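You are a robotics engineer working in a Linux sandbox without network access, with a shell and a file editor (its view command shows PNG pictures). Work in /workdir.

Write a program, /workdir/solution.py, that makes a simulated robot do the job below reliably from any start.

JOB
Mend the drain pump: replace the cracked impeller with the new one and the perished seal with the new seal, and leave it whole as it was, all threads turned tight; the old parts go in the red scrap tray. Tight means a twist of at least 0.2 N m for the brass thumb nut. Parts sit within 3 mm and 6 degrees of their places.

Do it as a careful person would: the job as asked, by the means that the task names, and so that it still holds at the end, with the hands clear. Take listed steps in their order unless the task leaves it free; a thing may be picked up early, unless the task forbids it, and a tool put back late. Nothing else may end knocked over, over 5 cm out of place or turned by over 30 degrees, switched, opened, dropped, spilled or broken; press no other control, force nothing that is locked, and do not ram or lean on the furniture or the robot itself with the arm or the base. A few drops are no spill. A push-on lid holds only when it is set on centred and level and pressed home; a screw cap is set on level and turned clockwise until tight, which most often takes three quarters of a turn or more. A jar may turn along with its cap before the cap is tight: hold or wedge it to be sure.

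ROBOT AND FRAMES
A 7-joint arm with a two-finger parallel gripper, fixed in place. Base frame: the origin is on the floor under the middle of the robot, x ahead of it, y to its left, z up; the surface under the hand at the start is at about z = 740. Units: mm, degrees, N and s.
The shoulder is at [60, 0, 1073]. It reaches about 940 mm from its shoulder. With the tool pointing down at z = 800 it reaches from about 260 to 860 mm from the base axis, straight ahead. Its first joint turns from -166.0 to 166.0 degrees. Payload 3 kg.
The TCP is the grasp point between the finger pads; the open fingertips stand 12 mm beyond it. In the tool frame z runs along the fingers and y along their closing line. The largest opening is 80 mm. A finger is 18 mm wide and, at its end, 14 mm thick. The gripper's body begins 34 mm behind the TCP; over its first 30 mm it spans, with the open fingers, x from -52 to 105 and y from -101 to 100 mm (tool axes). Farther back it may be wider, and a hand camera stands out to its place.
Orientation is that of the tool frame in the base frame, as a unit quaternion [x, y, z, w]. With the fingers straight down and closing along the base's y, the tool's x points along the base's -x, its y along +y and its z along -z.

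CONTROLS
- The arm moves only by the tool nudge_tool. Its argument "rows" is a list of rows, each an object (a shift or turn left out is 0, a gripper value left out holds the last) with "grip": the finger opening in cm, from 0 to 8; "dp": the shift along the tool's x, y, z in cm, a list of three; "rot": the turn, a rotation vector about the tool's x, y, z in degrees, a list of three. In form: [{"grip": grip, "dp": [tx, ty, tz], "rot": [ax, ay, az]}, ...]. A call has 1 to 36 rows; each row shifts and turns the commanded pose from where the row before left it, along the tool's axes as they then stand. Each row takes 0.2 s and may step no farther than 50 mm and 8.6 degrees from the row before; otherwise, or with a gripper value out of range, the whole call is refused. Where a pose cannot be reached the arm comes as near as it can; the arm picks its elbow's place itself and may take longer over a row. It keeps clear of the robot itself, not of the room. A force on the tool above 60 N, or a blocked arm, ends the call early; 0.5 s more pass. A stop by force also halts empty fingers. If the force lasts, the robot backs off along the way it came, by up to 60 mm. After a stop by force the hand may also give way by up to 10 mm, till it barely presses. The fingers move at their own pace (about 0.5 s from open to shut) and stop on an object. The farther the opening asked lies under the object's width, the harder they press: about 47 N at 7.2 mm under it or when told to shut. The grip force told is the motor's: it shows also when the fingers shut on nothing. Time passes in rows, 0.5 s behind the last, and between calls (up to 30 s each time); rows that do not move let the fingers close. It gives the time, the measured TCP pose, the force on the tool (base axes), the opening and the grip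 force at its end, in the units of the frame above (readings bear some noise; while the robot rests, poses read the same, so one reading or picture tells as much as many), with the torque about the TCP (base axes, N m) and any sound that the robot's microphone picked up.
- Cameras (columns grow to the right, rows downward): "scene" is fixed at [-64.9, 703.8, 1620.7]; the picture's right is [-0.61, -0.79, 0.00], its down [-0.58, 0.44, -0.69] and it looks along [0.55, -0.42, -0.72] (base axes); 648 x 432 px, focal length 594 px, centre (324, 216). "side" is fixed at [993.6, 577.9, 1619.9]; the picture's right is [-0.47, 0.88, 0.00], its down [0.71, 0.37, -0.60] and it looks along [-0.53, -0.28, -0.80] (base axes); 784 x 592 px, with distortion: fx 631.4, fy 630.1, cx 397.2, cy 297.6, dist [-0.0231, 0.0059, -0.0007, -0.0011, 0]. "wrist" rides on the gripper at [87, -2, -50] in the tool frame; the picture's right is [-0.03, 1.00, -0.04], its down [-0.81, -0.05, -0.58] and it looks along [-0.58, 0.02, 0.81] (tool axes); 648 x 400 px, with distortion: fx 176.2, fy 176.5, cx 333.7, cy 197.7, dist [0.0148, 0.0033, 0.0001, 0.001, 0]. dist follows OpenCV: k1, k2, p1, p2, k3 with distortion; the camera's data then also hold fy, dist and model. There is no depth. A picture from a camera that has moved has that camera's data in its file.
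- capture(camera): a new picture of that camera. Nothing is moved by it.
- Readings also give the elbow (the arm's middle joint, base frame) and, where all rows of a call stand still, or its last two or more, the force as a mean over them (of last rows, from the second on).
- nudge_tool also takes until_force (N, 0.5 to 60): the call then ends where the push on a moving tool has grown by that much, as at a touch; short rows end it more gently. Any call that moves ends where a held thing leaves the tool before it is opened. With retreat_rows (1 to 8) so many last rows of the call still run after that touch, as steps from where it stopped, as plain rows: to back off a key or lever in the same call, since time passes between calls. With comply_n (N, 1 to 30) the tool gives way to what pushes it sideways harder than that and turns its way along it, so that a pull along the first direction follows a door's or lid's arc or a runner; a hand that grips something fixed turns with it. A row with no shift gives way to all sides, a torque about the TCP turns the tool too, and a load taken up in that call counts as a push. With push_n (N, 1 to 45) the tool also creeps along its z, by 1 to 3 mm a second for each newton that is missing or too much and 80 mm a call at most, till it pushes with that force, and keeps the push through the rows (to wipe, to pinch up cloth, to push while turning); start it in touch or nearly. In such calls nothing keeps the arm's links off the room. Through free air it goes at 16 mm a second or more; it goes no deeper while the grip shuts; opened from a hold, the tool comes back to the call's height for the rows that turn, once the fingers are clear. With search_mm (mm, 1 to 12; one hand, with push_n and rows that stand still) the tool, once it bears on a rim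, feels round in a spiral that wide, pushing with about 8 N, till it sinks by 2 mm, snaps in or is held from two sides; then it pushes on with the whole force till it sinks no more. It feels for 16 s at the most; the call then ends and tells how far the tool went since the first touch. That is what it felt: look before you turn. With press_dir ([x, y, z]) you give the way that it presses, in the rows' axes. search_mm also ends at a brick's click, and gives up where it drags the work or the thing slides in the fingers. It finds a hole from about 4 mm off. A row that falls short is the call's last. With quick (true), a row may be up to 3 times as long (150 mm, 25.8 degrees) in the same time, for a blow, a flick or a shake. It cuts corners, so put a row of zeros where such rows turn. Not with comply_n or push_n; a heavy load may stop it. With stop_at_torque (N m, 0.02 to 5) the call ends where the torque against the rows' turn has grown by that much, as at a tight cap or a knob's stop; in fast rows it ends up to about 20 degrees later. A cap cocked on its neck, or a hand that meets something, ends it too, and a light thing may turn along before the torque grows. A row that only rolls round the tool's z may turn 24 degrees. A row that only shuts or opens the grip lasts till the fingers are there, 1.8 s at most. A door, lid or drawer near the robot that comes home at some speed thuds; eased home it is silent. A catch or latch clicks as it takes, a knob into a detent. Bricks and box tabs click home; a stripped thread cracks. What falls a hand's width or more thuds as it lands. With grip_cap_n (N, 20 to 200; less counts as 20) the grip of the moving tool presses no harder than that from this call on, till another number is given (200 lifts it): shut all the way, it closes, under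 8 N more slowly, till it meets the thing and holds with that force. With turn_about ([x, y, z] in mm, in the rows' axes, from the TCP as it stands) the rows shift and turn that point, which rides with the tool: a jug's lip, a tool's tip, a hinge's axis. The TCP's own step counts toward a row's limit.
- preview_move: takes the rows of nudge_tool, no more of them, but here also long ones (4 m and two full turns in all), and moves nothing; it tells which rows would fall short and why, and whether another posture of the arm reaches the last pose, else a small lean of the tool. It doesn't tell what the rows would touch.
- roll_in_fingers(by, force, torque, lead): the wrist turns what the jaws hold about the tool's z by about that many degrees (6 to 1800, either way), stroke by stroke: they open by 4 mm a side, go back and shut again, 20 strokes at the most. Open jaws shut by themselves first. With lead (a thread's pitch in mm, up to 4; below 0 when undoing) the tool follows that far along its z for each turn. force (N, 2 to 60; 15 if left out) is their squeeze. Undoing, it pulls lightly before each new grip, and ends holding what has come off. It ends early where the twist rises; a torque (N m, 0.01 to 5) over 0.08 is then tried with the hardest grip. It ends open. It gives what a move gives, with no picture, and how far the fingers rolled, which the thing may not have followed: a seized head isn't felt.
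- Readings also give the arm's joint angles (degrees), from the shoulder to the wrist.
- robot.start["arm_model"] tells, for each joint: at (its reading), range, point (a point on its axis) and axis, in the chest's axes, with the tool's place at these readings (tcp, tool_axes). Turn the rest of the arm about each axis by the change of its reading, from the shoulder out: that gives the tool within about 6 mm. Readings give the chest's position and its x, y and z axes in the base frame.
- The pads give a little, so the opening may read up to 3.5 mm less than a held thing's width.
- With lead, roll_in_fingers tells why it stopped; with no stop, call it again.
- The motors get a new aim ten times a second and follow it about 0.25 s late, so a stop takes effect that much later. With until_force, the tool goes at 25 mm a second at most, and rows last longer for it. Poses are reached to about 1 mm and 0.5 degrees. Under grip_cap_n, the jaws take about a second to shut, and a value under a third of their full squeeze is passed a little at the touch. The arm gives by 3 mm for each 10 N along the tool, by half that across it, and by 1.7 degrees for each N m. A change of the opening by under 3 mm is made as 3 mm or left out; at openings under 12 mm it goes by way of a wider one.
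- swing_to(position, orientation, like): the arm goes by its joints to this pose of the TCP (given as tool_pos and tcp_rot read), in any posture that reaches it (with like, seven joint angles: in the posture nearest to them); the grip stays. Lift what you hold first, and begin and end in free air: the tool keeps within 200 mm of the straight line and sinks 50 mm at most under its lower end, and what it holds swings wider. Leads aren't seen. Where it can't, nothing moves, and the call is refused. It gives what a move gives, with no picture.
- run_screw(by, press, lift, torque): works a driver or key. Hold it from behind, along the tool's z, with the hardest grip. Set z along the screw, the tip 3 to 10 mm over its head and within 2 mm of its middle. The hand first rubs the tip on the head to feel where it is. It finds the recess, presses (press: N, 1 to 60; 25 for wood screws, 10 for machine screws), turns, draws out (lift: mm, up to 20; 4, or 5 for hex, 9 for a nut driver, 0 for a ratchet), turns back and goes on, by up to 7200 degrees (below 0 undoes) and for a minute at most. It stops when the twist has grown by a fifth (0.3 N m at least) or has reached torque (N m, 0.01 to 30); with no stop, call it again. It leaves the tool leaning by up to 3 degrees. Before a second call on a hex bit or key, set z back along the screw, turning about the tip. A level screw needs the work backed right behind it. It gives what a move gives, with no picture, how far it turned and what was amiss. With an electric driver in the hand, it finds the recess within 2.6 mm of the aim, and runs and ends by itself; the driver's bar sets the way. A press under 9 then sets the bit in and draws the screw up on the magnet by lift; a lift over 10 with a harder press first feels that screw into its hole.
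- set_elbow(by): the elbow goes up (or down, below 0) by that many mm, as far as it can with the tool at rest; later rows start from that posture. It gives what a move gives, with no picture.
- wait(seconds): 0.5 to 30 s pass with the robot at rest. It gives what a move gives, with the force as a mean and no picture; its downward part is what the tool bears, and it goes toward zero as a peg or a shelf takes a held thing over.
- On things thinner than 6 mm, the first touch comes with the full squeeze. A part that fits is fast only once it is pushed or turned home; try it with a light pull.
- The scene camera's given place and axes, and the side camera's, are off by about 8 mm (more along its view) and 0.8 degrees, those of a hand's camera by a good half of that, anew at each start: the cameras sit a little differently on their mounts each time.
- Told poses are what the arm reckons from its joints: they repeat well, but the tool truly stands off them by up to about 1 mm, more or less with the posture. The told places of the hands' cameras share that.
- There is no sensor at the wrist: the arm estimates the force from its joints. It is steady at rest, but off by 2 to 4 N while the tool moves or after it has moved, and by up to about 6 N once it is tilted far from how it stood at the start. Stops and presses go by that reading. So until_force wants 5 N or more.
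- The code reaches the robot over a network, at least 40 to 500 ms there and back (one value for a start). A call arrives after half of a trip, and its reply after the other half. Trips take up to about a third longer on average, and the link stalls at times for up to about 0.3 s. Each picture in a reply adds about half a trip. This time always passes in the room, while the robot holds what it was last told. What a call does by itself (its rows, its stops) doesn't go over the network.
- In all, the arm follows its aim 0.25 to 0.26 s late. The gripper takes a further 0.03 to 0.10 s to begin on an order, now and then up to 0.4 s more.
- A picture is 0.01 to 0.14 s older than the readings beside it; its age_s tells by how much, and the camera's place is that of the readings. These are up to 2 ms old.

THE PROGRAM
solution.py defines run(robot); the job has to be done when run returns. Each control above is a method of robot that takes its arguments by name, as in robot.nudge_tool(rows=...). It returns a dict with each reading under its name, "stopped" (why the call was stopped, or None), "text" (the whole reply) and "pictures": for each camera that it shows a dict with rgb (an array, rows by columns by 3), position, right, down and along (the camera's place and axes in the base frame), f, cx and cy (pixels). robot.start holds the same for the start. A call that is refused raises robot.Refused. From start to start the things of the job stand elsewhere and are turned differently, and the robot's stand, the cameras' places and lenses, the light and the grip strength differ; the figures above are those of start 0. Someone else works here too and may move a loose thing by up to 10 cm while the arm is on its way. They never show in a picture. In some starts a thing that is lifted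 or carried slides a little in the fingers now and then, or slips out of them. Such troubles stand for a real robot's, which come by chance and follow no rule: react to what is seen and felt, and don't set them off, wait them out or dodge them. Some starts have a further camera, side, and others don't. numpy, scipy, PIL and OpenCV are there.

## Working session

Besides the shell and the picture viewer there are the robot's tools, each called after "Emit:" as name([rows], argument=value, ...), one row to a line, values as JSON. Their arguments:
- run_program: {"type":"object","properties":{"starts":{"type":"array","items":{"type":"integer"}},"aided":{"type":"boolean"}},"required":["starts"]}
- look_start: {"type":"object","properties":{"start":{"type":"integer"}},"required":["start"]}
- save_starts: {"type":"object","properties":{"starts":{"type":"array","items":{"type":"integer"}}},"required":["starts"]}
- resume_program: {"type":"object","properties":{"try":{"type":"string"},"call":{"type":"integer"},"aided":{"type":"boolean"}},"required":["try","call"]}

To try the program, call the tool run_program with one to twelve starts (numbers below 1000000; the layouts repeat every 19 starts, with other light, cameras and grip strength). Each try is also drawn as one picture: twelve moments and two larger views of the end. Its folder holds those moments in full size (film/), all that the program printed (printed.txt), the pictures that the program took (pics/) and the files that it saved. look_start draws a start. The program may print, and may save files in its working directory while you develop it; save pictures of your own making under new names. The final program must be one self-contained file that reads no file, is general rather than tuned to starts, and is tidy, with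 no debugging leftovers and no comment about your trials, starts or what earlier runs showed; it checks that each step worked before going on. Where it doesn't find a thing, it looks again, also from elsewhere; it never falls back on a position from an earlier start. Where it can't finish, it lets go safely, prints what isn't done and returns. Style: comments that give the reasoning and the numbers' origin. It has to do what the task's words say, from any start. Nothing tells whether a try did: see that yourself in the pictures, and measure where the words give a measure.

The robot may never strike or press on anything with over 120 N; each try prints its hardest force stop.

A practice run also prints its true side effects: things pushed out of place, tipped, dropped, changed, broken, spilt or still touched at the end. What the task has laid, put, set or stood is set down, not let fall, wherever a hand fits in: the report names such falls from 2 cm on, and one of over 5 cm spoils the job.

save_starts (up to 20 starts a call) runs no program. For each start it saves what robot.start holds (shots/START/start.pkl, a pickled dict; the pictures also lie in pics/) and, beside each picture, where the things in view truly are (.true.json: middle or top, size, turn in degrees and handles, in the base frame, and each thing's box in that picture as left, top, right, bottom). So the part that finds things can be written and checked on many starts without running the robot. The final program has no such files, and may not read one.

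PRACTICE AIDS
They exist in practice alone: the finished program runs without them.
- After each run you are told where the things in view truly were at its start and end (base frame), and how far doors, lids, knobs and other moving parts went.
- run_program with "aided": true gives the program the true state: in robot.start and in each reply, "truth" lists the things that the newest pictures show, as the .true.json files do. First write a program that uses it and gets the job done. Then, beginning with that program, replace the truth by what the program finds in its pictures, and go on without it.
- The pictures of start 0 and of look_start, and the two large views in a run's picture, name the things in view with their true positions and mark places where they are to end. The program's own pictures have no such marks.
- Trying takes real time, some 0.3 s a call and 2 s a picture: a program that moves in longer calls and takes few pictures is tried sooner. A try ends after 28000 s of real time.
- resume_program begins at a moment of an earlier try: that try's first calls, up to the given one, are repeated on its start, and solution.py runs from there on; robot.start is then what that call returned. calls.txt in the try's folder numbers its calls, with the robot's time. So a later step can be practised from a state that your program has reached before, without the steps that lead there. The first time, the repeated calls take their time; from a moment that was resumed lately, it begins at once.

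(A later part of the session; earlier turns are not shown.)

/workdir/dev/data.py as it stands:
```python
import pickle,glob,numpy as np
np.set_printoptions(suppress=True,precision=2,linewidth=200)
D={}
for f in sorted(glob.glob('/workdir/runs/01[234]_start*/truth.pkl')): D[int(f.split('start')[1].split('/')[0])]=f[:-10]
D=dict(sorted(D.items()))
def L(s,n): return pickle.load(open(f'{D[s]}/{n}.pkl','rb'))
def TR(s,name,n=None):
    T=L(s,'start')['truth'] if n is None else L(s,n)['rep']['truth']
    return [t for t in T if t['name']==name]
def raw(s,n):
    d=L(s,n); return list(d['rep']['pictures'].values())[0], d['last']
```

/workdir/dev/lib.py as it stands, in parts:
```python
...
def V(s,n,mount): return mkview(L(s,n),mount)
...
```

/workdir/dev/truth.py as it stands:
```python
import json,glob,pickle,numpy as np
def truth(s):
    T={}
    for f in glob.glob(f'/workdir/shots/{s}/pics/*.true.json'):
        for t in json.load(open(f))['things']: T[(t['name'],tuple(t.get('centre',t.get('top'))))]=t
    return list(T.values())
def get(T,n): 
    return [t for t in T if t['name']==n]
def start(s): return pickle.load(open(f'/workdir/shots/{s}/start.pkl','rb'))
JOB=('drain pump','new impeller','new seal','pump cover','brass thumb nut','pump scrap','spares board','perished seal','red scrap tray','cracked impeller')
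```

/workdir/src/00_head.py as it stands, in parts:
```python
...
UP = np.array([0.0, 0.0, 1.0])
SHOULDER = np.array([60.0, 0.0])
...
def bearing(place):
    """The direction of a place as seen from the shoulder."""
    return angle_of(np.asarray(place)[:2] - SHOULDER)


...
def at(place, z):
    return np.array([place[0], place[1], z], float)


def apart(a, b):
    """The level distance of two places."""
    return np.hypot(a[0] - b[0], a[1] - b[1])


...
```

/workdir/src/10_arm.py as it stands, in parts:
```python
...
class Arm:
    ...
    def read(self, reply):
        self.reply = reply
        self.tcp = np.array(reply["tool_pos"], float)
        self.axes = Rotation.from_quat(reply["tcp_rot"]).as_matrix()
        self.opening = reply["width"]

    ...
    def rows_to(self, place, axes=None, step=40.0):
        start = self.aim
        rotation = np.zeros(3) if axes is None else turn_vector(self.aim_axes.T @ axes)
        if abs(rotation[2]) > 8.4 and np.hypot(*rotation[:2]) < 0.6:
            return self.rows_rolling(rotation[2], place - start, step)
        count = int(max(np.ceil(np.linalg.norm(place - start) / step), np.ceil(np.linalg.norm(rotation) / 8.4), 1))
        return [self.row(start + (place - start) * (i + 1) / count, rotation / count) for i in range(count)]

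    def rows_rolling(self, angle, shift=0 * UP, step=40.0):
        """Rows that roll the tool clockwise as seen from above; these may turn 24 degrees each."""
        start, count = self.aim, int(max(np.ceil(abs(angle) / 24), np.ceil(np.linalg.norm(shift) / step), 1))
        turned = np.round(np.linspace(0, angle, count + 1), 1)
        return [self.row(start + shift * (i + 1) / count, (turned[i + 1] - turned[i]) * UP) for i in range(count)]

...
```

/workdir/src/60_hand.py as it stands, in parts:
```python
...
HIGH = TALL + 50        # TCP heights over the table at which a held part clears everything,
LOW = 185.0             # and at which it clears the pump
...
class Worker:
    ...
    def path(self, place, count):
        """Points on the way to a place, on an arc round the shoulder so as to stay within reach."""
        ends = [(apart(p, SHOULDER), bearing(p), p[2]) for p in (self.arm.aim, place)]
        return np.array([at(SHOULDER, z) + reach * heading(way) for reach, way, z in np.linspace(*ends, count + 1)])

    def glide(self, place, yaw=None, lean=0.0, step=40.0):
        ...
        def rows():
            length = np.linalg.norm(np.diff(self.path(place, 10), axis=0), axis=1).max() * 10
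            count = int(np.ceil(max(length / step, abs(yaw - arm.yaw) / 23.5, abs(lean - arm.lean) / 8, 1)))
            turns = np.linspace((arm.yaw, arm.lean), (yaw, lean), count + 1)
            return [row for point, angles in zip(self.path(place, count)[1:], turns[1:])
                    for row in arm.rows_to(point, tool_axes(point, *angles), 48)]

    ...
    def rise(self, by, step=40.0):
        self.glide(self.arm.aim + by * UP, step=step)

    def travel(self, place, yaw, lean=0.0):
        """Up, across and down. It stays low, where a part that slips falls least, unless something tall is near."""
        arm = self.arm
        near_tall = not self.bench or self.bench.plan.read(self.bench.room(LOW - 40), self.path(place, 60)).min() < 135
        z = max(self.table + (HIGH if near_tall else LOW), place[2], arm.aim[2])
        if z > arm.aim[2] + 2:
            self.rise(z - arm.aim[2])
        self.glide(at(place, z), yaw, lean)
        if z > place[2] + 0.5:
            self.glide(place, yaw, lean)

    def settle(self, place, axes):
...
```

```bash
cd /workdir && cat src/70_job.py dev/logger.py dev/mk.sh dev/lib.py
```

```text
# ---------------------------------------------------------------------------------------------
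# The job
# ---------------------------------------------------------------------------------------------

class Mender(Worker):

    # --- taking stock

    def lookouts(self):
        """Places to look at from above: round where the scene camera looks, then farther afield."""
        scene = self.robot.start["pictures"]["scene"]
        eye, along = np.array(scene["position"]), np.array(scene["along"])
        middle = np.clip(bearing(eye + along * (TABLE_GUESS - eye[2]) / along[2]), -30, 30)
        side = 1 if bearing(self.arm.tcp) > middle else -1
        for reach, way in ((550, 25), (550, 0), (550, -25), (400, -12), (400, 18), (600, 45),
                           (740, 25), (740, 0), (740, -25), (600, -45)):
            yield at(SHOULDER, 0) + reach * heading(middle + side * way)

    def take_stock(self):
        lookouts = self.lookouts()
        views = [self.look_from_above(next(lookouts)) for _ in range(3)]

        def look_for(name, find):
            while (found := find()) is None:
                place = next(lookouts, None)
                if place is None:
                    raise Failed(f"the {name} can't be found")
                views.append(self.look_from_above(place))
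            return found

        views.append(self.look_from_above(look_for("pump", lambda: self.find_pump(views))))
        self.pump = look_for("pump", lambda: self.find_pump(views))
        self.measure_pump(views)
        self.name_parts(self.pump[SIZE])

        def around(step):
            return Plan([view.tcp for view in views], 350, step)

        views.append(self.look_from_above(look_for("tray", lambda: find_tray(views, around(3), self.table, 0.6)).middle))
        self.tray = look_for("tray", lambda: find_tray(views[-1:], around(3), self.table) or find_tray(views, around(3), self.table))
        seal, impeller = self.new_seal, self.new_impeller
        seal.pose = look_for(seal.name, lambda: self.find_part(seal, views, around(2), [self.table + RAIL_TOP]))
        views.append(self.look_from_above(seal.pose))
        self.board = find_board(views, seal.pose[:3], self.table)
        self.map_bench(views)
        impeller.pose = look_for(impeller.name, lambda: self.find_part(impeller, views, around(2), [self.table + 2]))
        views.append(self.look_from_above(impeller.pose))
        self.map_bench(views)

    def measure_pump(self, views):
        """Finds the pump's pose and size, and with them the camera's true mount.

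        Rolling the hand over the pump swings the mount's error round, which tells it from the pump's
        place. No roll does that for the height, so the spout's top is touched.
        """
        arm, doubt, way = self.arm, np.array([10, 10, 10, 5, 0, 0, 0.04]), bearing(self.pump)
        self.pump = PUMP.fit(views, self.pump, doubt, slide=10, calibrate=True)
        self.travel(self.on_pump(0, SPOUT_TOP) + 110 * UP - 25 * heading(way), way)
        views = views + [self.look()]
        self.pump = PUMP.fit(views, self.pump, doubt, slide=12, calibrate=True)
        for twist in (-60, 50, 160):
            self.glide(self.on_pump(0, SPOUT_TOP) + 35 * UP, way + twist, step=20)
            views.append(self.look())
        self.pump = PUMP.fit(views, self.pump, doubt, slide=16, calibrate=True)
        top = self.on_pump(0, SPOUT_TOP) + TIP * UP
        arm.jaws(16)                    # both fingertips over the spout's wall
        self.glide(top + 10 * UP, way)
        if not self.feel_down(top[2] - 10, expected=top[2] + 1):
            raise Failed("the pump isn't where it was seen")
        self.mount[2] -= arm.tcp[2] - top[2]
        self.pump[2] += arm.tcp[2] - top[2]
        for view in views:
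            view.clear = view.clear_of_hand()
        for _ in range(2):              # the foot's height hangs on the size, and the size on the height
            self.pump = PUMP.fit(views, self.pump, doubt * (1, 1, 0, 1, 1, 1, 1), calibrate=True)
            self.table = self.pump[2] = arm.tcp[2] - TIP - SPOUT_TOP * self.pump[SIZE]

    def name_parts(self, size):
        # The fingers widen upwards and the spout stands close by, so a nut is held high up.
        self.nuts = [Part("thumb nut", NUT, size, 14.5, 17, 27.8, 9.5, NUT_SEAT, stud) for stud in (-STUD, STUD)]
        self.cover = Part("cover", COVER, size, 69, 40, 32, 22, COVER_SEAT)
        self.old_impeller, self.new_impeller = (Part(name, IMPELLER, size, 21, 35, 13, 14.5, IMPELLER_SEAT)
                                                for name in ("cracked impeller", "new impeller"))
        # The tips must stay off the housing under the old seal; the new one lies free on its rails.
        self.old_seal = Part("perished seal", SEAL, size, 29, SEAL_HEIGHT, 58, 5.8, SHOULDER_TOP)
        self.new_seal = Part("new seal", BLUE_SEAL, size, 29, SEAL_HEIGHT, 58, 7.3, SHOULDER_TOP)
        self.parts = [*self.nuts, self.cover, self.old_impeller, self.new_impeller, self.old_seal, self.new_seal]

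    # --- over the pump

    def hover(self, part, height, yaw):
        """Brings the hand to where it would hold the part's foot at that height over its seat, and looks."""
        self.travel(self.on_pump(part.stud, height) + part.grip * UP, yaw)
        self.check_hold()
        return self.follow_pump()

    def seat_of(self, part):
        return pose_of(self.on_pump(part.stud, part.seat), self.pump[YAW], self.pump[SIZE])

    def lift_off(self, part, along=None):
        """Takes a part straight up off its seat."""
        arm = self.arm
        yaw = self.best_yaw(self.seat_of(part)[:3] + part.grip * UP, along, 45)
        self.hover(part, part.seat + 40, yaw)
        for _ in range(3):
            seat = self.seat_of(part)
            arm.jaws(part.open)
            self.settle(seat[:3] + (part.height + TIP + 5) * UP, tool_axes(seat, yaw))
            if not self.feel_down(seat[2] + part.grip) and self.take_hold(part, seat):
                self.glide(seat[:3] + (part.grip + 36) * UP, step=4)
                return self.check_hold()
            arm.jaws(part.open)
            self.rise(40)
            self.follow_pump()
        raise Failed(f"the {part.name} can't be gripped")

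    def take_out(self, part, take, put):
        try:
            take()
        except Lost:
            self.seek(part)
        self.bring(part, put)

    def line_up(self, entry, yaw):
        """Holds the part over its seat, its foot just above the height `entry`; gives the TCP's height when seated."""
        arm, part = self.arm, self.held
        view = self.hover(part, entry + 14, yaw)
        pose, (seen, likeness) = self.held_pose(), self.see_held(view)
        # The cover's holes show it to 0.3 mm. Smaller parts show less exactly than the grip placed them.
        if likeness > 0.2 and (part.shape is COVER or np.linalg.norm(seen[:3] - pose[:3]) > 2.5):
            pose = seen
        seat = self.seat_of(part)
        twist = turn(wrap(seat[YAW] - pose[YAW], 180) * UP * (part.shape is COVER))
        target = seat[:3] + twist @ (arm.tcp - pose[:3])
        self.settle(target + ((entry - part.seat) * seat[SIZE] + 6) * UP, twist @ arm.axes)
        return target[2]

    def slip_on(self, entry, yaw, rest, push):
        """Lowers the held part onto its shaft or studs until it is within `rest` of its seat."""
        arm = self.arm
        for attempt in range(4):
            seated = self.line_up(entry, yaw)
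            self.feel_down(seated - 4, expected=seated + rest, force=5)
            if arm.tcp[2] > seated + rest:
                arm.send([{}] * 5, free=False, push_n=push * (1 + attempt / 3), search_mm=3 + attempt)
                arm.take_aim()
                self.check_hold()
                self.feel_down(seated - 4, expected=seated + rest, force=5)
            if arm.tcp[2] <= seated + rest:
                return seated
            self.rise(30, step=5)
        raise Failed(f"the {self.held.name} won't go on")

    # --- the nuts

    def stroke(self, place):
        """The widest range of yaws, a quarter turn at least, in which the hand swings clear of everything."""
        yaws = bearing(place) + np.arange(TWIST[0], TWIST[1] + 1, 6)
        gaps = self.bench.clearances(place, yaws)
        runs, _ = ndimage.label(gaps >= min(8, ndimage.minimum_filter1d(gaps, 16, mode="constant", cval=-1e3).max()))
        longest = yaws[runs == 1 + np.bincount(runs)[1:].argmax()]
        return longest[0], longest[-1]

    def regrip(self, nut, raised, yaw):
        """Opens, swings round to that yaw high enough to pass the spout, and grips the nut on its stud."""
        arm, self.held = self.arm, None
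        pose = self.seat_of(nut)
        pose[2] += raised
        grip = pose[:3] + nut.grip * UP
        self.move(lambda: [jaw_row(nut.width + 7)] + arm.rows_to(grip + 12 * UP) + arm.rows_rolling(arm.yaw - yaw)
                  + arm.rows_to(grip, tool_axes(grip, yaw), 6))
        if not self.take_hold(nut, pose):
            raise Failed("a thumb nut can't be gripped")

    def undo_nut(self, nut):
        arm = self.arm
        first, last = self.stroke(self.seat_of(nut)[:3] + nut.grip * UP)
        self.hover(nut, SPOUT_TOP + 5, first)
        turns = 0.0
        while turns < 2 * THREAD:
            self.regrip(nut, min(turns, THREAD), first)
            arm.send(arm.rows_rolling(first - last, (last - first) / 360 * UP) + [{}], free=False)
            turns += (arm.yaw - first) / 360
            if turns > THREAD - 1:
                # A light pull: the arm gives while the thread holds, and follows once the nut is free.
                before = arm.tcp[2]
                arm.send(arm.rows_to_height(before + 3.5) + [{}], free=False)
                if arm.tcp[2] > before + 2 and not arm.send(arm.rows_to_height(before + 18, 4), until_force=9):
                    return self.check_hold()
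                self.check_hold()
        raise Failed("a thumb nut won't come off")

    def do_up_nut(self):
        arm, nut = self.arm, self.held
        first, last = self.stroke(self.seat_of(nut)[:3] + nut.grip * UP)
        self.slip_on(STUD_TOP, last, THREAD + 3, 5)
        raised = THREAD * self.pump[SIZE]
        for _ in range(int(2 * THREAD * 360 / (last - first))):
            self.regrip(nut, max(raised, 0), last)
            # The stop acts late: asked for 0.35 N m, it leaves about 0.5, well over the 0.2 wanted.
            fall = np.clip(raised, 0, (last - first) / 360)
            stop = arm.send(arm.rows_rolling(last - first, -fall * UP) + [{}], free=False, stop_at_torque=0.35)
            raised -= (last - arm.yaw) / 360
            if (stop or raised < -1) and raised < 2 and self.is_tight(nut, last):
                self.let_go()
                return self.rise(35)
        self.let_go()
        raise Failed("a thumb nut won't tighten")

    def is_tight(self, nut, yaw):
        """With a fresh grip, a slow turn must meet 0.3 N m at once."""
        arm = self.arm
        self.regrip(nut, 0, yaw)
        rows = [row for _ in range(12) for row in arm.rows_rolling(1.5)]
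        return "torque" in (arm.send(rows, free=False, stop_at_torque=0.3) or "")

    # --- the steps

    def open_pump(self):
        for nut, left in zip(self.nuts, (NUT.shifted(STUD, NUT_SEAT), Shape())):
            self.take_out(nut, lambda: self.undo_nut(nut), self.park)
            self.pump_shape = BODY + COVER.shifted(0, COVER_SEAT) + left
        self.take_out(self.cover, lambda: self.lift_off(self.cover, self.pump[YAW] + 90), self.park)
        self.pump_shape = BODY

    def check_tray(self):
        """The tray is loose, so it is looked at again before anything is taken there."""
        views = []
        for shift in (0, 120, -120):
            views.append(self.look_from_above(at(self.tray.middle, 0) + shift * heading(bearing(self.tray.middle) + 90)))
            tray = find_tray(views, Plan([self.tray.middle], 280, 3), self.table)
            if tray:
                self.tray = tray
                return
        raise Failed("the tray can't be found")

    def scrap(self):
        """The impeller goes into the tray's nearest corner. That leaves its length to the seal and the fingers."""
        tray, middle = self.tray, at(self.tray.middle, self.table + TRAY_FLOOR)
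        along, across = (way * -np.sign(way @ heading(bearing(middle))) for way in map(heading, (tray.yaw, tray.yaw + 90)))
        if self.held.soft:
            place = middle - 12 * along - (tray.width / 2 - 50) * across
            self.set_down(place, self.best_yaw(place + self.held.grip * UP, tray.yaw + 90))
        else:
            place = middle + (tray.length / 2 - 37) * along + (tray.width / 2 - 39) * across
            self.set_down(place, self.best_yaw(place + self.held.grip * UP, bearing(place)))

    def change_impeller(self):
        self.check_tray()
        self.take_out(self.old_impeller, lambda: self.lift_off(self.old_impeller), self.scrap)
        self.bring(self.new_impeller, self.fit_impeller)

    def fit_impeller(self):
        # It is a push fit on the shaft; 20 N press it home.
        self.slip_on(SHAFT_TOP, self.best_yaw(self.on_pump(0, STUD_TOP), self.pump[YAW], 45), 1.5, 20)
        self.let_go()
        self.rise(35)

    def change_seal(self):
        self.check_tray()
        self.take_out(self.old_seal, lambda: self.lift_off(self.old_seal, self.pump[YAW]), self.scrap)
        self.bring(self.new_seal, self.fit_seal)

    def fit_seal(self):
        """Lays the seal on the lip. It has 0.6 mm of play there, so the jaws then nudge it to the middle until it drops."""
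        arm, seal = self.arm, self.held
        yaw = self.best_yaw(self.on_pump(0, STUD_TOP), self.pump[YAW], 50)
        self.line_up(STUD_TOP - 10, yaw)
        z = self.seat_of(seal)[2] + TIP + 1.2
        self.feel_down(z)
        self.let_go()
        off = 0 * UP
        for _ in range(5):
            seen = []
            for twist in (-45, 45):     # the studs leave no room for fingers on their own line
                place = at(self.pump[:3] - 0.7 * off / max(np.linalg.norm(off), 1), z)
                self.glide(place, yaw + twist)
                self.settle(place, tool_axes(place, yaw + twist))
                arm.send([jaw_row(seal.width - 0.8), {}, jaw_row(seal.open)])
                view = self.follow_pump()
                pose = BLUE_SEAL.fit([view], self.seat_of(seal), (3, 3, 2, 0, 3, 3, 0), slide=6)
                seen.append((*(pose - self.pump)[:2], BLUE_SEAL.likeness([view], pose)))
            off, likeness = at(np.mean(seen, 0), 0), np.mean(seen, 0)[2]
            self.rise(16)
            if likeness < 0.1:
                seal.pose = self.seat_of(seal)
                raise Lost("the new seal isn't on the pump")
            # A light press with the fingertips on its wall: riding on the lip, it stands 3 mm high.
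            top = self.seat_of(seal)[2] + seal.height + TIP
            arm.jaws(seal.width - 17)
            self.feel_down(top - 4, expected=top)
            seated = arm.tcp[2] < top + 1.3 and np.linalg.norm(off) < 1.3
            self.rise(10)
            if seated:
                return self.rise(25)
            arm.jaws(seal.open + 4)
            self.feel_down(z)
        raise Failed("the new seal won't seat")

    def close_pump(self):
        self.bring(self.cover, self.fit_cover)
        self.pump_shape = BODY + COVER.shifted(0, COVER_SEAT)
        for nut in self.nuts:
            self.bring(nut, self.do_up_nut)
            self.pump_shape += NUT.shifted(nut.stud, NUT_SEAT)

    def fit_cover(self):
        # The same way round as it came off, if the wrist gets there.
        first = bearing(self.pump) + TWIST[0]
        yaw = first + (self.pump[YAW] - self.cover.in_hand[1] - first) % 360
        self.slip_on(STUD_TOP, yaw if yaw < bearing(self.pump) + TWIST[1] else yaw - 180, 1.8, 8)
        self.let_go()
        self.rise(35)

    def stand_clear(self):
        """Puts down what is still held and lifts the hand."""
        try:
            if self.held:
                self.park()
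        except Failed:
            self.held = None
        self.arm.jaws(self.arm.opening + 6)
        self.glide(at(self.arm.aim, self.table + HIGH))


def run(robot):
    mender = Mender(robot)
    steps = [("finding the pump, the spares and the tray", mender.take_stock),
             ("taking off the nuts and the cover", mender.open_pump),
             ("changing the impeller", mender.change_impeller),
             ("changing the seal", mender.change_seal),
             ("refitting the cover and tightening the nuts", mender.close_pump)]
    try:
        while steps:
            steps[0][1]()
            del steps[0]
        print("The pump is mended.")
    except (Failed, robot.Refused) as trouble:
        print(f"Stopped, as {trouble}. Not done: {'; '.join(name for name, _ in steps)}.")
        mender.arm.take_aim()
    try:
        mender.stand_clear()
    except (Failed, robot.Refused) as trouble:
        print(f"The hand may not be clear, as {trouble}.")


# ---- dev logger (not part of the final program)
import pickle as _pk, traceback as _tb, functools as _ft
np.set_printoptions(suppress=True,precision=2,linewidth=250,legacy='1.25')
_G=dict(f=None,d=0,n=0,pic=0,t=0,truth=None,w=None)
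def _log(*a):
    _G['f'].write(' '*_G['d']+' '.join(str(x) for x in a)+'\n'); _G['f'].flush()
def _fmt(x):
    if isinstance(x,Part): return x.name
    if isinstance(x,View): return 'view'
    if isinstance(x,(tuple,list)): return '('+','.join(_fmt(y) for y in x)+')' if not(len(x) and isinstance(x[0],View)) else f'{len(x)}v'
    if isinstance(x,(float,np.floating)): return f'{x:.2f}'
    if isinstance(x,np.ndarray): return str(x) if x.ndim==1 else 'M'
    if callable(x) or isinstance(x,Plan): return '.'
    return str(x)
def _wrap(cls,name,enter=True):
    f=getattr(cls,name)
    @_ft.wraps(f)
    def g(self,*a,**k):
        if isinstance(self,Worker): _G['w']=self
        if enter: _log('>',name,*map(_fmt,a))
        _G['d']+=1
        try: r=f(self,*a,**k)
        except Exception as e: _G['d']-=1; _log('!',name,repr(e)); raise
        _G['d']-=1
        if name=='likeness': _log('L',_fmt(a[0]),_fmt(a[1]),_fmt(r))
        elif r is not None and not isinstance(r,View): _log('<',name,_fmt(r))
        if name=='measure_pump': _log('PUMP',self.pump,'mount',self.mount)
        if name=='take_hold' and r: _log('in_hand',_fmt(self.held.in_hand))
        if name in('take_stock','open_pump','change_impeller','change_seal','close_pump'): _state(self,name)
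        return r
    setattr(cls,name,g)
def _state(w,name):
    b=w.bench
    _pk.dump(dict(call=_G['n'],mount=w.mount,table=w.table,pump=w.pump,tray=tuple(w.tray),board=w.board and tuple(w.board),bench={k:v for k,v in vars(b).items() if k!='plan'},plan=vars(b.plan),poses=[p.pose for p in w.parts]),open(f'state_{name}.pkl','wb')); _log('STATE',name,'call',_G['n'])
for _n in [n for c in (Worker,Mender) for n,v in vars(c).items() if callable(v) and not n.startswith('_')]:
    if _n not in('move','path','glide','rise','look','on_pump','lying','held_pose','seat_of','lean_at','lookouts','grip_line','travel','check_hold','let_go','see_held','name_parts','follow_pump','hover','ground'): _wrap(Mender,_n,_n not in('best_yaw','stroke'))
_wrap(Shape,'likeness',False)
class _Spy:
    def __init__(s,r): s.r=r; s.start=r.start; s.Refused=r.Refused; s.last=r.start
    def __getattr__(s,name):
        def call(**k):
            r=getattr(s.r,name)(**k); _G['n']+=1
            if name=='capture':
                _G['pic']+=1; w=_G['w']
                _pk.dump(dict(rep=r,last={a:b for a,b in s.last.items() if a!='pictures'},mount=w.mount.copy(),pump=w.pump),open(f"v{_G['pic']:03d}.pkl",'wb'))
                p=s.last['tool_pos']
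                _log(f"#{_G['n']} v{_G['pic']:03d}",*[f"T:{t['name'].split()[0][0]}-{t['name'].split()[-1]}{[int(x) for x in t['centre'][:2]+t['foot_top_z']]}y{t['yaw']:.0f}t{t.get('tilt')}".replace(' ','') for t in r.get('truth') or [] if 'centre' in t and apart(t['centre'],p)<70 and p[2]<1000])
            else:
                s.last=r; o={a:b for a,b in k.items() if a!='rows'}; R=Rotation.from_matrix(Rotation.from_quat(r['tcp_rot']).as_matrix()@np.diag([-1.,1,-1])).as_euler('xyz',degrees=True).round(1)
                _log(f"#{_G['n']} t{r['time']} n{len(k.get('rows',[]))}",o or '',r['tool_pos'],R,'F',r['contact_force'],'Tz',r['torque'][2],'w',r['width'],'g',r['gripper_force'],'q',r['joint angles'][2],r['joint angles'][6],('STOP '+r['stopped'][:60].replace('the force on the tool changed by as much as was asked; the c','touch')) if r['stopped'] else '',*[f'{a}={b}' for a,b in r.items() if 'sound' in a or 'heard' in a or 'short' in a])
            return r
        return call
_run=run
def run(robot):
    _G.update(f=open('log.txt','w'),d=0,n=0,pic=0)
    try: _run(_Spy(robot))
    except Exception: _log(_tb.format_exc()); print(_tb.format_exc()[-400:])
#!/bin/bash
# dev build (with logger) by default; "final" builds the clean file
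cd /workdir; if [ "$1" = final ]; then cat src/*.py > solution.py; else cat src/*.py dev/logger.py "$@" > solution.py; fi; python3 -c "import solution" && wc -l solution.py
import sys,glob,time; sys.path.insert(0,'/workdir/dev')
from data import *
from mont import load,mont
for _f in sorted(glob.glob('/workdir/src/*.py')): exec(compile(open(_f).read(),_f,'exec'))
def mkview(d,mount):
    pic=list(d['rep']['pictures'].values())[0]; l=d['last']
    v=View(pic,np.array(l['tool_pos'],float),Rotation.from_quat(l['tcp_rot']).as_matrix(),l['width'],mount); v.rgb=pic['rgb']; v.truth=d['rep'].get('truth'); return v
def V(s,n,mount): return mkview(L(s,n),mount)
def VF(f,mount): return mkview(pickle.load(open(f,'rb')),mount)
def tpose(s):
    t=TR(s,'drain pump')[0]; return pose_of([*t['centre'][:2],t['foot_top_z'][0]],t['yaw'],t['size'][0]/180)
def draw(v,items,sc=2,half=None,gam=.65,size=None):
    px=[sh.outline(v,p)[1] for sh,p in items]; A=np.vstack(px)
    if not len(A): A=np.array([[324,200.]])
    c=(A.min(0)+A.max(0))/2; h=int(half or max(A.max(0)-A.min(0))*.56+8)
    if size: sc=size/2/h
    M=np.array([[sc,0,-sc*(c[0]-h)],[0,sc,-sc*(c[1]-h)]])
    im=cv2.warpAffine((255*(v.rgb[:,:,::-1]/255.)**gam).astype(np.uint8),M,(int(round(2*h*sc)),)*2,flags=cv2.INTER_CUBIC)
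    for P,col in zip(px,[(0,255,0),(255,0,255),(0,255,255),(255,255,0)]*3):
        for p in P: cv2.circle(im,tuple(np.round((M@[*p,1])*8).astype(int)),8,col,-1,cv2.LINE_AA,3)
    return im
```

```bash
cd /workdir && dev/mk.sh
```

```text
1465 solution.py
```

Emit:
run_program(starts=[1,6,8,13], aided=true)

```text
start 1: the program ran to its end; ended at 27 s after 18 calls; force stops 0; side effects: none; picture: runs/018_start1/film.png
truly, at the start (base frame, mm): drain pump middle [485.0, 474.0, 785.0], turned -49.0 degrees; new impeller middle [644.0, 141.0, 750.0], turned 175.0 degrees; new seal middle [543.0, 122.0, 749.0], turned -75.0 degrees; pump cover middle [485.0, 474.0, 833.0], turned -49.0 degrees; brass thumb nut middle [452.0, 512.0, 828.0], turned -49.0 degrees; brass thumb nut middle [519.0, 435.0, 828.0], turned -49.0 degrees; perished seal middle [485.0, 474.0, 811.0], turned -49.0 degrees; pump scrap top [352.0, 611.0, 738.0], turned -66.0 degrees; rice box middle [381.0, 292.0, 829.0], turned 67.0 degrees
truly, at the end (base frame, mm): drain pump middle [485.0, 474.0, 785.0], turned -49.0 degrees; new impeller middle [644.0, 141.0, 750.0], turned 175.0 degrees; new seal middle [543.0, 122.0, 749.0], turned -75.0 degrees; pump cover middle [485.0, 474.0, 833.0], turned -49.0 degrees; brass thumb nut middle [452.0, 512.0, 828.0], turned -49.0 degrees; brass thumb nut middle [519.0, 435.0, 828.0], turned -49.0 degrees; cracked impeller middle [485.0, 474.0, 815.0], turned -49.0 degrees; perished seal middle [485.0, 474.0, 811.0], turned -49.0 degrees; pump scrap top [352.0, 611.0, 738.0], turned -66.0 degrees; rice box middle [381.0, 292.0, 829.0], turned 67.0 degrees; red scrap tray middle [352.0, 611.0, 747.0], turned -66.0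 degrees
Stopped, as row 1 steps farther than a row can; nothing moved. Not done: finding the pump, the spares and the tray; taking off the nuts and the cover; changing the impeller; changing the seal; refitting the cover and tightening the nuts.

start 6: the program ran to its end; ended at 23 s after 16 calls; force stops 0; side effects: none; picture: runs/018_start6/film.png
truly, at the start (base frame, mm): drain pump middle [546.0, 568.0, 798.0], turned -96.0 degrees; new impeller middle [425.0, 384.0, 764.0], turned -82.0 degrees; new seal middle [645.0, 207.0, 763.0], turned -75.0 degrees; pump cover middle [546.0, 568.0, 846.0], turned -96.0 degrees; brass thumb nut middle [552.0, 619.0, 841.0], turned -96.0 degrees; brass thumb nut middle [541.0, 518.0, 841.0], turned -96.0 degrees; perished seal middle [546.0, 568.0, 825.0], turned -96.0 degrees; pump scrap top [477.0, 733.0, 752.0], turned -61.0 degrees; peas tin middle [391.0, 269.0, 802.0], turned 173.0 degrees; spares board middle [598.0, 195.0, 753.0], turned -75.0 degrees
truly, at the end (base frame, mm): drain pump middle [546.0, 568.0, 798.0], turned -96.0 degrees; new impeller middle [425.0, 384.0, 764.0], turned -82.0 degrees; new seal middle [645.0, 207.0, 763.0], turned -75.0 degrees; pump cover middle [546.0, 568.0, 846.0], turned -96.0 degrees; brass thumb nut middle [552.0, 619.0, 841.0], turned -96.0 degrees; brass thumb nut middle [541.0, 518.0, 841.0], turned -96.0 degrees; cracked impeller middle [546.0, 568.0, 828.0], turned -96.0 degrees; perished seal middle [546.0, 568.0, 825.0], turned -96.0 degrees; pump scrap top [477.0, 733.0, 752.0], turned -61.0 degrees; lubricant can middle [335.0, 521.0, 842.0], turned 64.0 degrees; red scrap tray middle [477.0, 733.0, 761.0], turned -61.0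 degrees; peas tin middle [391.0, 269.0, 802.0], turned 173.0 degrees
Stopped, as row 1 steps farther than a row can; nothing moved. Not done: finding the pump, the spares and the tray; taking off the nuts and the cover; changing the impeller; changing the seal; refitting the cover and tightening the nuts.

start 8: the program ran to its end; ended at 29 s after 15 calls; force stops 0; side effects: none; picture: runs/018_start8/film.png
truly, at the start (base frame, mm): drain pump middle [540.0, 525.0, 787.0], turned -85.0 degrees; new impeller middle [386.0, 321.0, 749.0], turned -46.0 degrees; new seal middle [636.0, 236.0, 747.0], turned -71.0 degrees; pump cover middle [540.0, 524.0, 840.0], turned -85.0 degrees; brass thumb nut middle [534.0, 580.0, 835.0], turned -85.0 degrees; brass thumb nut middle [545.0, 469.0, 835.0], turned -85.0 degrees; pump scrap top [483.0, 749.0, 736.0], turned -116.0 degrees; hand cream tube middle [342.0, 480.0, 824.0], turned -126.0 degrees
truly, at the end (base frame, mm): drain pump middle [540.0, 525.0, 787.0], turned -85.0 degrees; new impeller middle [386.0, 321.0, 749.0], turned -46.0 degrees; new seal middle [636.0, 236.0, 747.0], turned -71.0 degrees; pump cover middle [540.0, 524.0, 840.0], turned -85.0 degrees; brass thumb nut middle [534.0, 580.0, 835.0], turned -85.0 degrees; brass thumb nut middle [545.0, 469.0, 835.0], turned -85.0 degrees; cracked impeller middle [540.0, 525.0, 820.0], turned -85.0 degrees; pump scrap top [483.0, 749.0, 736.0], turned -116.0 degrees; hand cream tube middle [342.0, 480.0, 824.0], turned -126.0 degrees; red scrap tray middle [483.0, 749.0, 745.0], turned -116.0 degrees
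Stopped, as row 1 steps farther than a row can; nothing moved. Not done: finding the pump, the spares and the tray; taking off the nuts and the cover; changing the impeller; changing the seal; refitting the cover and tightening the nuts.

start 13: the program ran to its end; ended at 27 s after 17 calls; force stops 0; side effects: none; picture: runs/018_start13/film.png
truly, at the start (base frame, mm): drain pump middle [514.0, 474.0, 794.0], turned -148.0 degrees; new impeller middle [588.0, 324.0, 757.0], turned -67.0 degrees; new seal middle [590.0, 104.0, 756.0], turned -99.0 degrees; pump cover middle [514.0, 474.0, 846.0], turned -148.0 degrees; brass thumb nut middle [561.0, 503.0, 840.0], turned -148.0 degrees; brass thumb nut middle [468.0, 445.0, 840.0], turned -148.0 degrees; pump scrap top [482.0, 700.0, 744.0], turned -60.0 degrees; red scrap tray middle [482.0, 700.0, 753.0], turned -60.0 degrees
truly, at the end (base frame, mm): drain pump middle [514.0, 474.0, 794.0], turned -148.0 degrees; new impeller middle [588.0, 324.0, 757.0], turned -67.0 degrees; new seal middle [590.0, 104.0, 756.0], turned -99.0 degrees; pump cover middle [514.0, 474.0, 846.0], turned -148.0 degrees; brass thumb nut middle [561.0, 503.0, 840.0], turned -148.0 degrees; brass thumb nut middle [468.0, 445.0, 840.0], turned -148.0 degrees; cracked impeller middle [514.0, 474.0, 826.0], turned -148.0 degrees; pump scrap top [482.0, 700.0, 744.0], turned -60.0 degrees; peas tin middle [743.0, 591.0, 795.0], turned -133.0 degrees; red scrap tray middle [482.0, 700.0, 753.0], turned -60.0 degrees
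Stopped, as row 1 steps farther than a row can; nothing moved. Not done: finding the pump, the spares and the tray; taking off the nuts and the cover; changing the impeller; changing the seal; refitting the cover and tightening the nuts.
```

```bash
cd /workdir && cat runs/018_start1/log.txt | cut -c1-200; tail -4 runs/018_start1/calls.txt | cut -c1-600
```

```text
> take_stock
 > look_from_above [375.47 450.53   0.  ]
  #1 t0.8 n1  [72.9, 381.9, 1090.1] [ 0.   0.  -0.1] F [0.2, -0.9, 0.2] Tz 0.03 w 80.0 g 0.1 q 13.7 81.4 
  #2 t3.8 n12  [427.7, 524.2, 1090.4] [ -0.1 -28.1  55.4] F [1.4, -0.7, 2.2] Tz 0.1 w 80.0 g 0.1 q -5.0 -1.1 
  #3 v001
 > look_from_above [536.31 275.     0.  ]
  #4 t5.8 n7  [614.1, 319.8, 1089.7] [  0.4 -28.   29.9] F [0.7, 0.6, -0.6] Tz 0.15 w 80.0 g 0.0 q -15.2 -2.1 
  #5 v002
 > look_from_above [607.91  47.94   0.  ]
  #6 t7.9 n7  [697.9, 55.5, 1091.1] [  0.2 -28.2   5. ] F [-0.1, 1.3, 0.2] Tz 0.24 w 80.0 g 0.0 q -25.2 -2.8 
  #7 v003
 > find_pump 3v
  L 3v [382.94 599.37 739.46 113.49   0.     0.     0.96] 0.12
  L 3v [562.28 824.76 737.97  13.85   0.     0.     0.94] 0.13
  L 3v [994.61 727.42 732.61  19.76   0.     0.     0.95] 0.15
  L 3v [341.8  604.91 738.89  23.17   0.     0.     0.98] 0.08
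 > look_from_above [440.42 123.61   0.  ]
  #8 t11.7 n6  [525.5, 152.3, 1090.8] [ -0.3 -28.   18. ] F [1.2, 0.3, 1.9] Tz 0.27 w 80.0 g 0.0 q -14.3 9.4 
  #9 t12.5 n1  [526.4, 151.5, 1089.7] [ -0.3 -27.8  18. ] F [0.6, -0.3, 2.0] Tz 0.3 w 80.0 g 0.0 q -14.5 9.1 
  #10 v004
 > find_pump 4v
  L 4v [480.19 467.68 737.94 130.38   0.     0.     0.91] 0.36
  L 4v [382.94 599.37 739.46 113.49   0.     0.     0.96] 0.12
  L 4v [559.26 815.98 739.25  12.45   0.     0.     0.86] 0.16
  L 4v [341.8  604.91 738.89  23.17   0.     0.     0.98] 0.08
 < find_pump [480.19 467.68 737.94 130.38   0.     0.     0.91]
 > look_from_above [480.19 467.68 737.94 130.38   0.     0.     0.91]
  #11 t18.1 n11  [540.9, 534.0, 1089.7] [  0.  -28.1  48.1] F [0.7, 0.7, 1.1] Tz 0.15 w 80.0 g 0.0 q -5.3 -1.9 
  #12 v005
 > find_pump 5v
  L 5v [480.19 467.68 737.94 130.38   0.     0.     0.91] 0.36
  L 5v [382.94 599.37 739.46 113.49   0.     0.     0.96] 0.12
  L 5v [987.46 709.14 736.93   9.9    0.     0.     0.85] 0.13
  L 5v [565.28 835.31 731.26  13.61   0.     0.     0.95] 0.11
 < find_pump [480.19 467.68 737.94 130.38   0.     0.     0.91]
 > measure_pump 5v
  #13 t23.1 n4  [463.4, 451.4, 1089.3] [ 0.2  0.2 48. ] F [-0.4, -0.6, 1.6] Tz 0.02 w 80.0 g 0.0 q -4.9 -0.6 
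  #14 t24.4 n4  [463.7, 450.9, 964.2] [ 0.2  0.1 48. ] F [1.5, 0.9, 1.8] Tz 0.06 w 80.0 g 0.1 q -3.6 -1.0 
  #15 v006 T:d-pump[485,474,734,836]y-49t0 T:p-cover[485,474,815,852]y-49t0 T:b-nut[452,512,820,836]y-49t0 T:b-nut[519,435,820,836]y-49t0 T:p-seal[485,474,808,815]y-49t0
 ! measure_pump Refused('row 1 steps farther than a row can; nothing moved')
! take_stock Refused('row 1 steps farther than a row can; nothing moved')
> stand_clear
 #16 t26.0 n2  [463.4, 450.8, 963.9] [ 0.2  0.1 48.1] F [1.2, 1.1, 1.0] Tz 0.06 w 80.0 g 0.0 q -3.6 -1.0 
 #17 t27.4 n4  [463.1, 451.1, 1089.3] [-0.5 -0.2 48.2] F [2.3, 0.6, -0.9] Tz 0.1 w 80.0 g 0.0 q -2.9 0.1 
14 24.4 s nudge_tool
15 24.5 s capture
16 26.0 s nudge_tool
17 27.4 s nudge_tool
```

```bash
cd /workdir && cat > solution.py <<'E'
def run(robot):
    out=[]
    for dp,rot in (([0,0,0],[0.1,0,23]),([0,0,0],[0.5,0,23]),([0,0,0],[1.5,0,23]),([0,0,0.3],[0,0,23]),([0,0,1],[0,0,23]),([0,0,4],[0,0,23]),([0.05,0,0],[0,0,23]),([0.2,0,0],[0,0,23]),([0.5,0,0],[0,0,23]),([1,0,0],[0,0,23]),([4,0,0],[0,0,23]),([4,0,0],[0,0,10])):
        try:
            robot.nudge_tool(rows=[dict(dp=dp,rot=rot),dict(dp=[-x for x in dp],rot=[-x for x in rot])]); out.append('ok')
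        except robot.Refused as e: out.append('NO')
        print(dp,rot,out[-1],end='; ')
E
```

```text
(no output)
```

Emit:
run_program(starts=[1], aided=true)

```text
start 1: the program ran to its end; ended at 4 s after 12 calls; force stops 0; side effects: none; picture: runs/019_start1/film.png
truly, at the start (base frame, mm): drain pump middle [485.0, 474.0, 785.0], turned -49.0 degrees; new impeller middle [644.0, 141.0, 750.0], turned 175.0 degrees; new seal middle [543.0, 122.0, 749.0], turned -75.0 degrees; pump cover middle [485.0, 474.0, 833.0], turned -49.0 degrees; brass thumb nut middle [452.0, 512.0, 828.0], turned -49.0 degrees; brass thumb nut middle [519.0, 435.0, 828.0], turned -49.0 degrees; perished seal middle [485.0, 474.0, 811.0], turned -49.0 degrees; pump scrap top [352.0, 611.0, 738.0], turned -66.0 degrees; rice box middle [381.0, 292.0, 829.0], turned 67.0 degrees
truly, at the end (base frame, mm): drain pump middle [485.0, 474.0, 785.0], turned -49.0 degrees; new impeller middle [644.0, 141.0, 750.0], turned 175.0 degrees; new seal middle [543.0, 122.0, 749.0], turned -75.0 degrees; pump cover middle [485.0, 474.0, 833.0], turned -49.0 degrees; brass thumb nut middle [452.0, 512.0, 828.0], turned -49.0 degrees; brass thumb nut middle [519.0, 435.0, 828.0], turned -49.0 degrees; perished seal middle [485.0, 474.0, 811.0], turned -49.0 degrees; pump scrap top [352.0, 611.0, 738.0], turned -66.0 degrees; rice box middle [381.0, 292.0, 829.0], turned 67.0 degrees
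[0, 0, 0] [0.1, 0, 23] ok; [0, 0, 0] [0.5, 0, 23] ok; [0, 0, 0] [1.5, 0, 23] ok; [0, 0, 0.3] [0, 0, 23] NO; [0, 0, 1] [0, 0, 23] NO; [0, 0, 4] [0, 0, 23] NO; [0.05, 0, 0] [0, 0, 23] ok; [0.2, 0, 0] [0, 0, 23] NO; [0.5, 0, 0] [0, 0, 23] NO; [1, 0, 0] [0, 0, 23] NO; [4, 0, 0] [0, 0, 23] NO; [4, 0, 0] [0, 0, 10] NO;
```

```bash
cd /workdir && python3 - <<'E'
import re
def sub(f,a,b):
    s=open(f).read(); assert s.count(a)==1,(f,a,s.count(a)); open(f,'w').write(s.replace(a,b))
sub('src/10_arm.py','''        if abs(rotation[2]) > 8.4 and np.hypot(*rotation[:2]) < 0.6:
            return self.rows_rolling(rotation[2], place - start, step)
''','')
sub('src/10_arm.py','''    def rows_rolling(self, angle, shift=0 * UP, step=40.0):
        """Rows that roll the tool clockwise as seen from above; these may turn 24 degrees each."""
        start, count = self.aim, int(max(np.ceil(abs(angle) / 24), np.ceil(np.linalg.norm(shift) / step), 1))
''','''    def rows_rolling(self, angle, shift=0 * UP):
        """Rows that roll the tool clockwise as seen from above. Shifting next to nothing, they may turn 24 degrees."""
        start, count = self.aim, int(max(np.ceil(abs(angle) / 23.9), 1))
''')
sub('src/60_hand.py','''max(length / step, abs(yaw - arm.yaw) / 23.5, abs(lean - arm.lean) / 8, 1)''','''max(length / step, np.hypot(yaw - arm.yaw, lean - arm.lean) / 8, 1)''')
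sub('src/60_hand.py','''        z = max(self.table + (HIGH if near_tall else LOW), place[2], arm.aim[2])
        if z > arm.aim[2] + 2:
            self.rise(z - arm.aim[2])
        self.glide(at(place, z), yaw, lean)
        if z > place[2] + 0.5:
            self.glide(place, yaw, lean)
''','''        z = max(self.table + (HIGH if near_tall else LOW), place[2], arm.aim[2])
        if z > arm.aim[2] + 3:
            self.rise(z - arm.aim[2])
        if z > place[2] + 3:
            self.glide(at(place, z), yaw, lean)
        self.glide(place, yaw, lean)
''')
E
cat > dev/sub.py <<'E'
def sub(f,a,b):
    f='/workdir/src/'+[x for x in __import__('os').listdir('/workdir/src') if x.startswith(f)][0] if not f.endswith('.py') else f
    s=open(f).read(); assert s.count(a)==1,(f,a,s.count(a)); open(f,'w').write(s.replace(a,b))
E
dev/mk.sh; python3 dev/mont.py tmp/a.png 2 0.7 - runs/018_start1/pics/*wrist.png; ls runs/018_start1/pics
```

```text
1463 solution.py
000_scene.json
000_scene.png
000_side.json
000_side.png
000_wrist.json
000_wrist.png
003_wrist.json
003_wrist.png
006_wrist.json
006_wrist.png
008_wrist.json
008_wrist.png
012_wrist.json
012_wrist.png
015_wrist.json
015_wrist.png
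019_wrist.json
019_wrist.png
```

View /workdir/tmp/a.png

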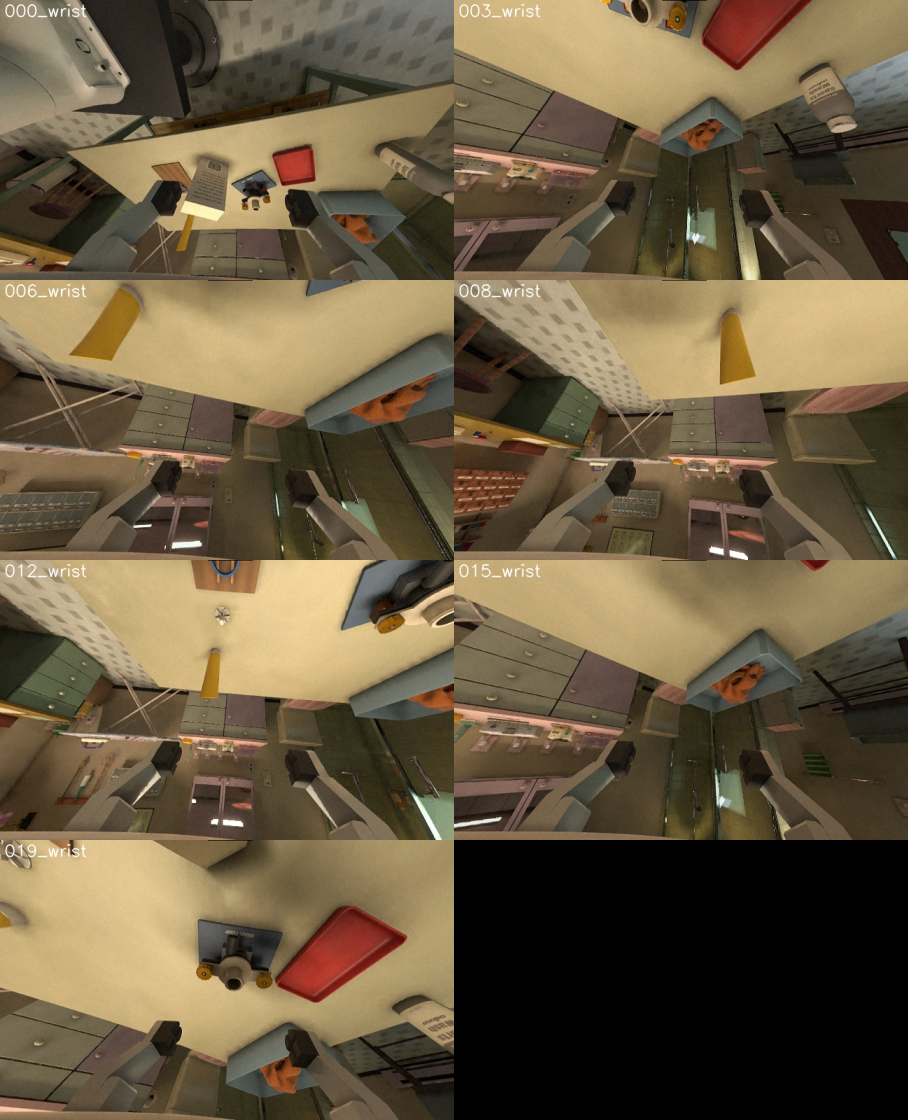

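```bash
cd /workdir && grep -n -B2 -A6 "sv" dev/e9.py | head -50; python3 - <<'E'
import sys; sys.path.insert(0,'dev')
from lib import *
for s in (1,6):
  for n in ('sv0','sv1','sv2','p0','p1'):
    v=V(s,n,np.zeros(6)); print(n,v.tcp,apart(v.tcp,SHOULDER).round(),bearing(v.tcp).round(),v.axes[:,2].round(2),v.place.round(),v.frame[2].round(2),v.focal)
for s in range(19):
    o=[]
    for n in ('drain pump','new impeller','new seal','red scrap tray'):
        t=TR(s,n)
        if t: p=t[0]['centre']; o.append(f'{apart(p,SHOULDER):.0f}@{bearing(p):.0f}')
    print(s,o,V(s,'sv0',np.zeros(6)).focal[0])
E
```

```text
12-    for i,d in enumerate((-25,0,25)):
13-        f=mid+sg*d
14:        a.go(S+[640*np.cos(np.radians(f)),640*np.sin(np.radians(f)),1090],down(f,28),step=48); snap(f'sv{i}')
15-    snap('sc1','scene')
16-    cov=things(T,'pump cover')[0]; c=np.array(cov['centre']); c[2]=cov['foot_top_z'][1]; yaw=cov['yaw']+90; f=az(c)
17-    u=np.array([np.cos(np.radians(f)),np.sin(np.radians(f)),0])
18-    a.go([*(c-40*u)[:2],1090],down(f),step=48)
19-    a.go(c-40*u+110*Z); snap('p0')
20-    a.go(c+25*Z,down(f)); snap('p1')
sv0 [ 130.2  636.1 1089.9] 640.0 84.0 [-0.05 -0.47 -0.88] [ 120.  581. 1174.] [ 0.08  0.14 -0.99] [177.1 177.6]
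sv1 [ 439.4  516.2 1089.9] 641.0 54.0 [-0.28 -0.38 -0.88] [ 404.  473. 1175.] [ 0.13  0.08 -0.99] [177.1 177.6]
sv2 [ 646.3  258.5 1090.8] 641.0 24.0 [-0.43 -0.18 -0.88] [ 594.  238. 1175.] [ 0.16  0.01 -0.99] [177.1 177.6]
p0 [458.5 444.9 961.8] 597.0 48.0 [ 0. -0. -1.] [ 396.  380. 1010.] [ 0.44  0.4  -0.8 ] [177.1 177.6]
p1 [485.4 474.8 877.8] 637.0 48.0 [ 0. -0. -1.] [423. 410. 926.] [ 0.44  0.4  -0.8 ] [177.1 177.6]
sv0 [ 686.2  133.2 1089.6] 640.0 12.0 [-0.46 -0.09 -0.88] [ 634.  124. 1169.] [ 0.18  0.   -0.98] [197.5 197.7]
sv1 [ 535.5  428.6 1090. ] 640.0 42.0 [-0.35 -0.32 -0.88] [ 495.  396. 1169.] [ 0.16  0.09 -0.98] [197.5 197.7]
sv2 [ 258.1  608.8 1089.7] 640.0 72.0 [-0.14 -0.45 -0.88] [ 239.  560. 1169.] [ 0.09  0.16 -0.98] [197.5 197.7]
p0 [520.8 537.4 975. ] 708.0 49.0 [-0.  0. -1.] [ 465.  475. 1020.] [ 0.43  0.45 -0.79] [197.5 197.7]
p1 [546.4 568.2 890.9] 748.0 49.0 [-0.  0. -1.] [491. 506. 935.] [ 0.43  0.45 -0.79] [197.5 197.7]
0 ['554@46', '447@20', '485@4'] 176.2
1 ['637@48', '601@14', '498@14'] 177.1
2 ['564@44', '522@27', '620@11', '671@66'] 191.5
3 ['634@23', '473@5', '520@-3'] 260.1
4 ['623@17', '337@10', '511@-18'] 209.8
5 ['717@40', '693@5', '481@11'] 214.8
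6 ['748@49', '530@46', '621@19'] 197.5
7 ['780@16', '466@19', '615@-9'] 228.6
8 ['711@48', '458@45', '622@22'] 186.2
9 ['606@41', '767@18', '595@12'] 217.2
10 ['682@49', '568@14', '521@22'] 204.8
11 ['588@58', '495@37', '481@18'] 191.2
12 ['477@22', '518@-19', '495@-6'] 237.3
13 ['656@46', '619@32', '540@11', '817@59'] 234.6
14 ['757@25', '499@26', '607@1'] 209.0
15 ['625@54', '385@32', '503@18', '796@64'] 233.1
16 ['566@56', '590@34', '524@24'] 199.1
17 ['639@27', '644@11', '582@-6', '773@41'] 197.7
18 ['721@18', '729@3', '589@-1'] 211.1
```

```bash
cd /workdir && python3 - <<'E'
import sys; sys.path.insert(0,'dev')
from lib import *
from truth import start,truth
for s in range(19):
    st=start(s); sc=st['pictures']['scene']; eye,al=np.array(sc['position']),np.array(sc['along']); m=eye+al*(740-eye[2])/al[2]
    o=[]
    for n in ('new seal','new impeller','drain pump','pump scrap'):
        t=TR(s,n)
        if t: p=t[0].get('centre') or t[0].get('top'); o.append(f'{apart(p,SHOULDER):.0f}@{bearing(p):.0f}')
    print(s,*o,f'| mid {apart(m,SHOULDER):.0f}@{bearing(m):.0f}', f"| tcp {apart(st['tool_pos'],SHOULDER):.0f}@{bearing(st['tool_pos']):.0f} z{st['tool_pos'][2]:.0f}")
E
```

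```text
0 485@4 447@20 554@46 764@50 | mid 573@20 | tcp 353@14 z1134
1 498@14 601@14 637@48 677@64 | mid 435@54 | tcp 382@88 z1060
2 620@11 522@27 564@44 671@66 | mid 465@45 | tcp 481@76 z1056
3 520@-3 473@5 634@23 702@50 | mid 510@17 | tcp 384@11 z1083
4 511@-18 337@10 623@17 707@34 | mid 514@2 | tcp 420@-26 z1137
5 481@11 693@5 717@40 824@55 | mid 497@43 | tcp 375@36 z1144
6 621@19 530@46 748@49 843@60 | mid 593@42 | tcp 428@17 z1046
7 615@-9 466@19 780@16 854@35 | mid 701@6 | tcp 396@-25 z1076
8 622@22 458@45 711@48 860@61 | mid 552@63 | tcp 392@95 z1077
9 595@12 767@18 606@41 811@52 | mid 480@41 | tcp 530@63 z1104
10 521@22 568@14 682@49 748@63 | mid 470@47 | tcp 366@26 z1064
11 481@18 495@37 588@58 783@61 | mid 383@74 | tcp 430@26 z1038
12 495@-6 518@-19 477@22 660@47 | mid 360@42 | tcp 376@0 z1130
13 540@11 619@32 656@46 817@59 | mid 469@55 | tcp 493@54 z1046
14 607@1 499@26 757@25 743@44 | mid 505@27 | tcp 383@64 z1061
15 503@18 385@32 625@54 796@64 | mid 409@60 | tcp 523@54 z1086
16 524@24 590@34 566@56 774@66 | mid 395@62 | tcp 444@12 z1031
17 582@-6 644@11 639@27 773@41 | mid 391@43 | tcp 523@55 z1072
18 589@-1 729@3 721@18 798@44 | mid 530@28 | tcp 431@9 z1078
```

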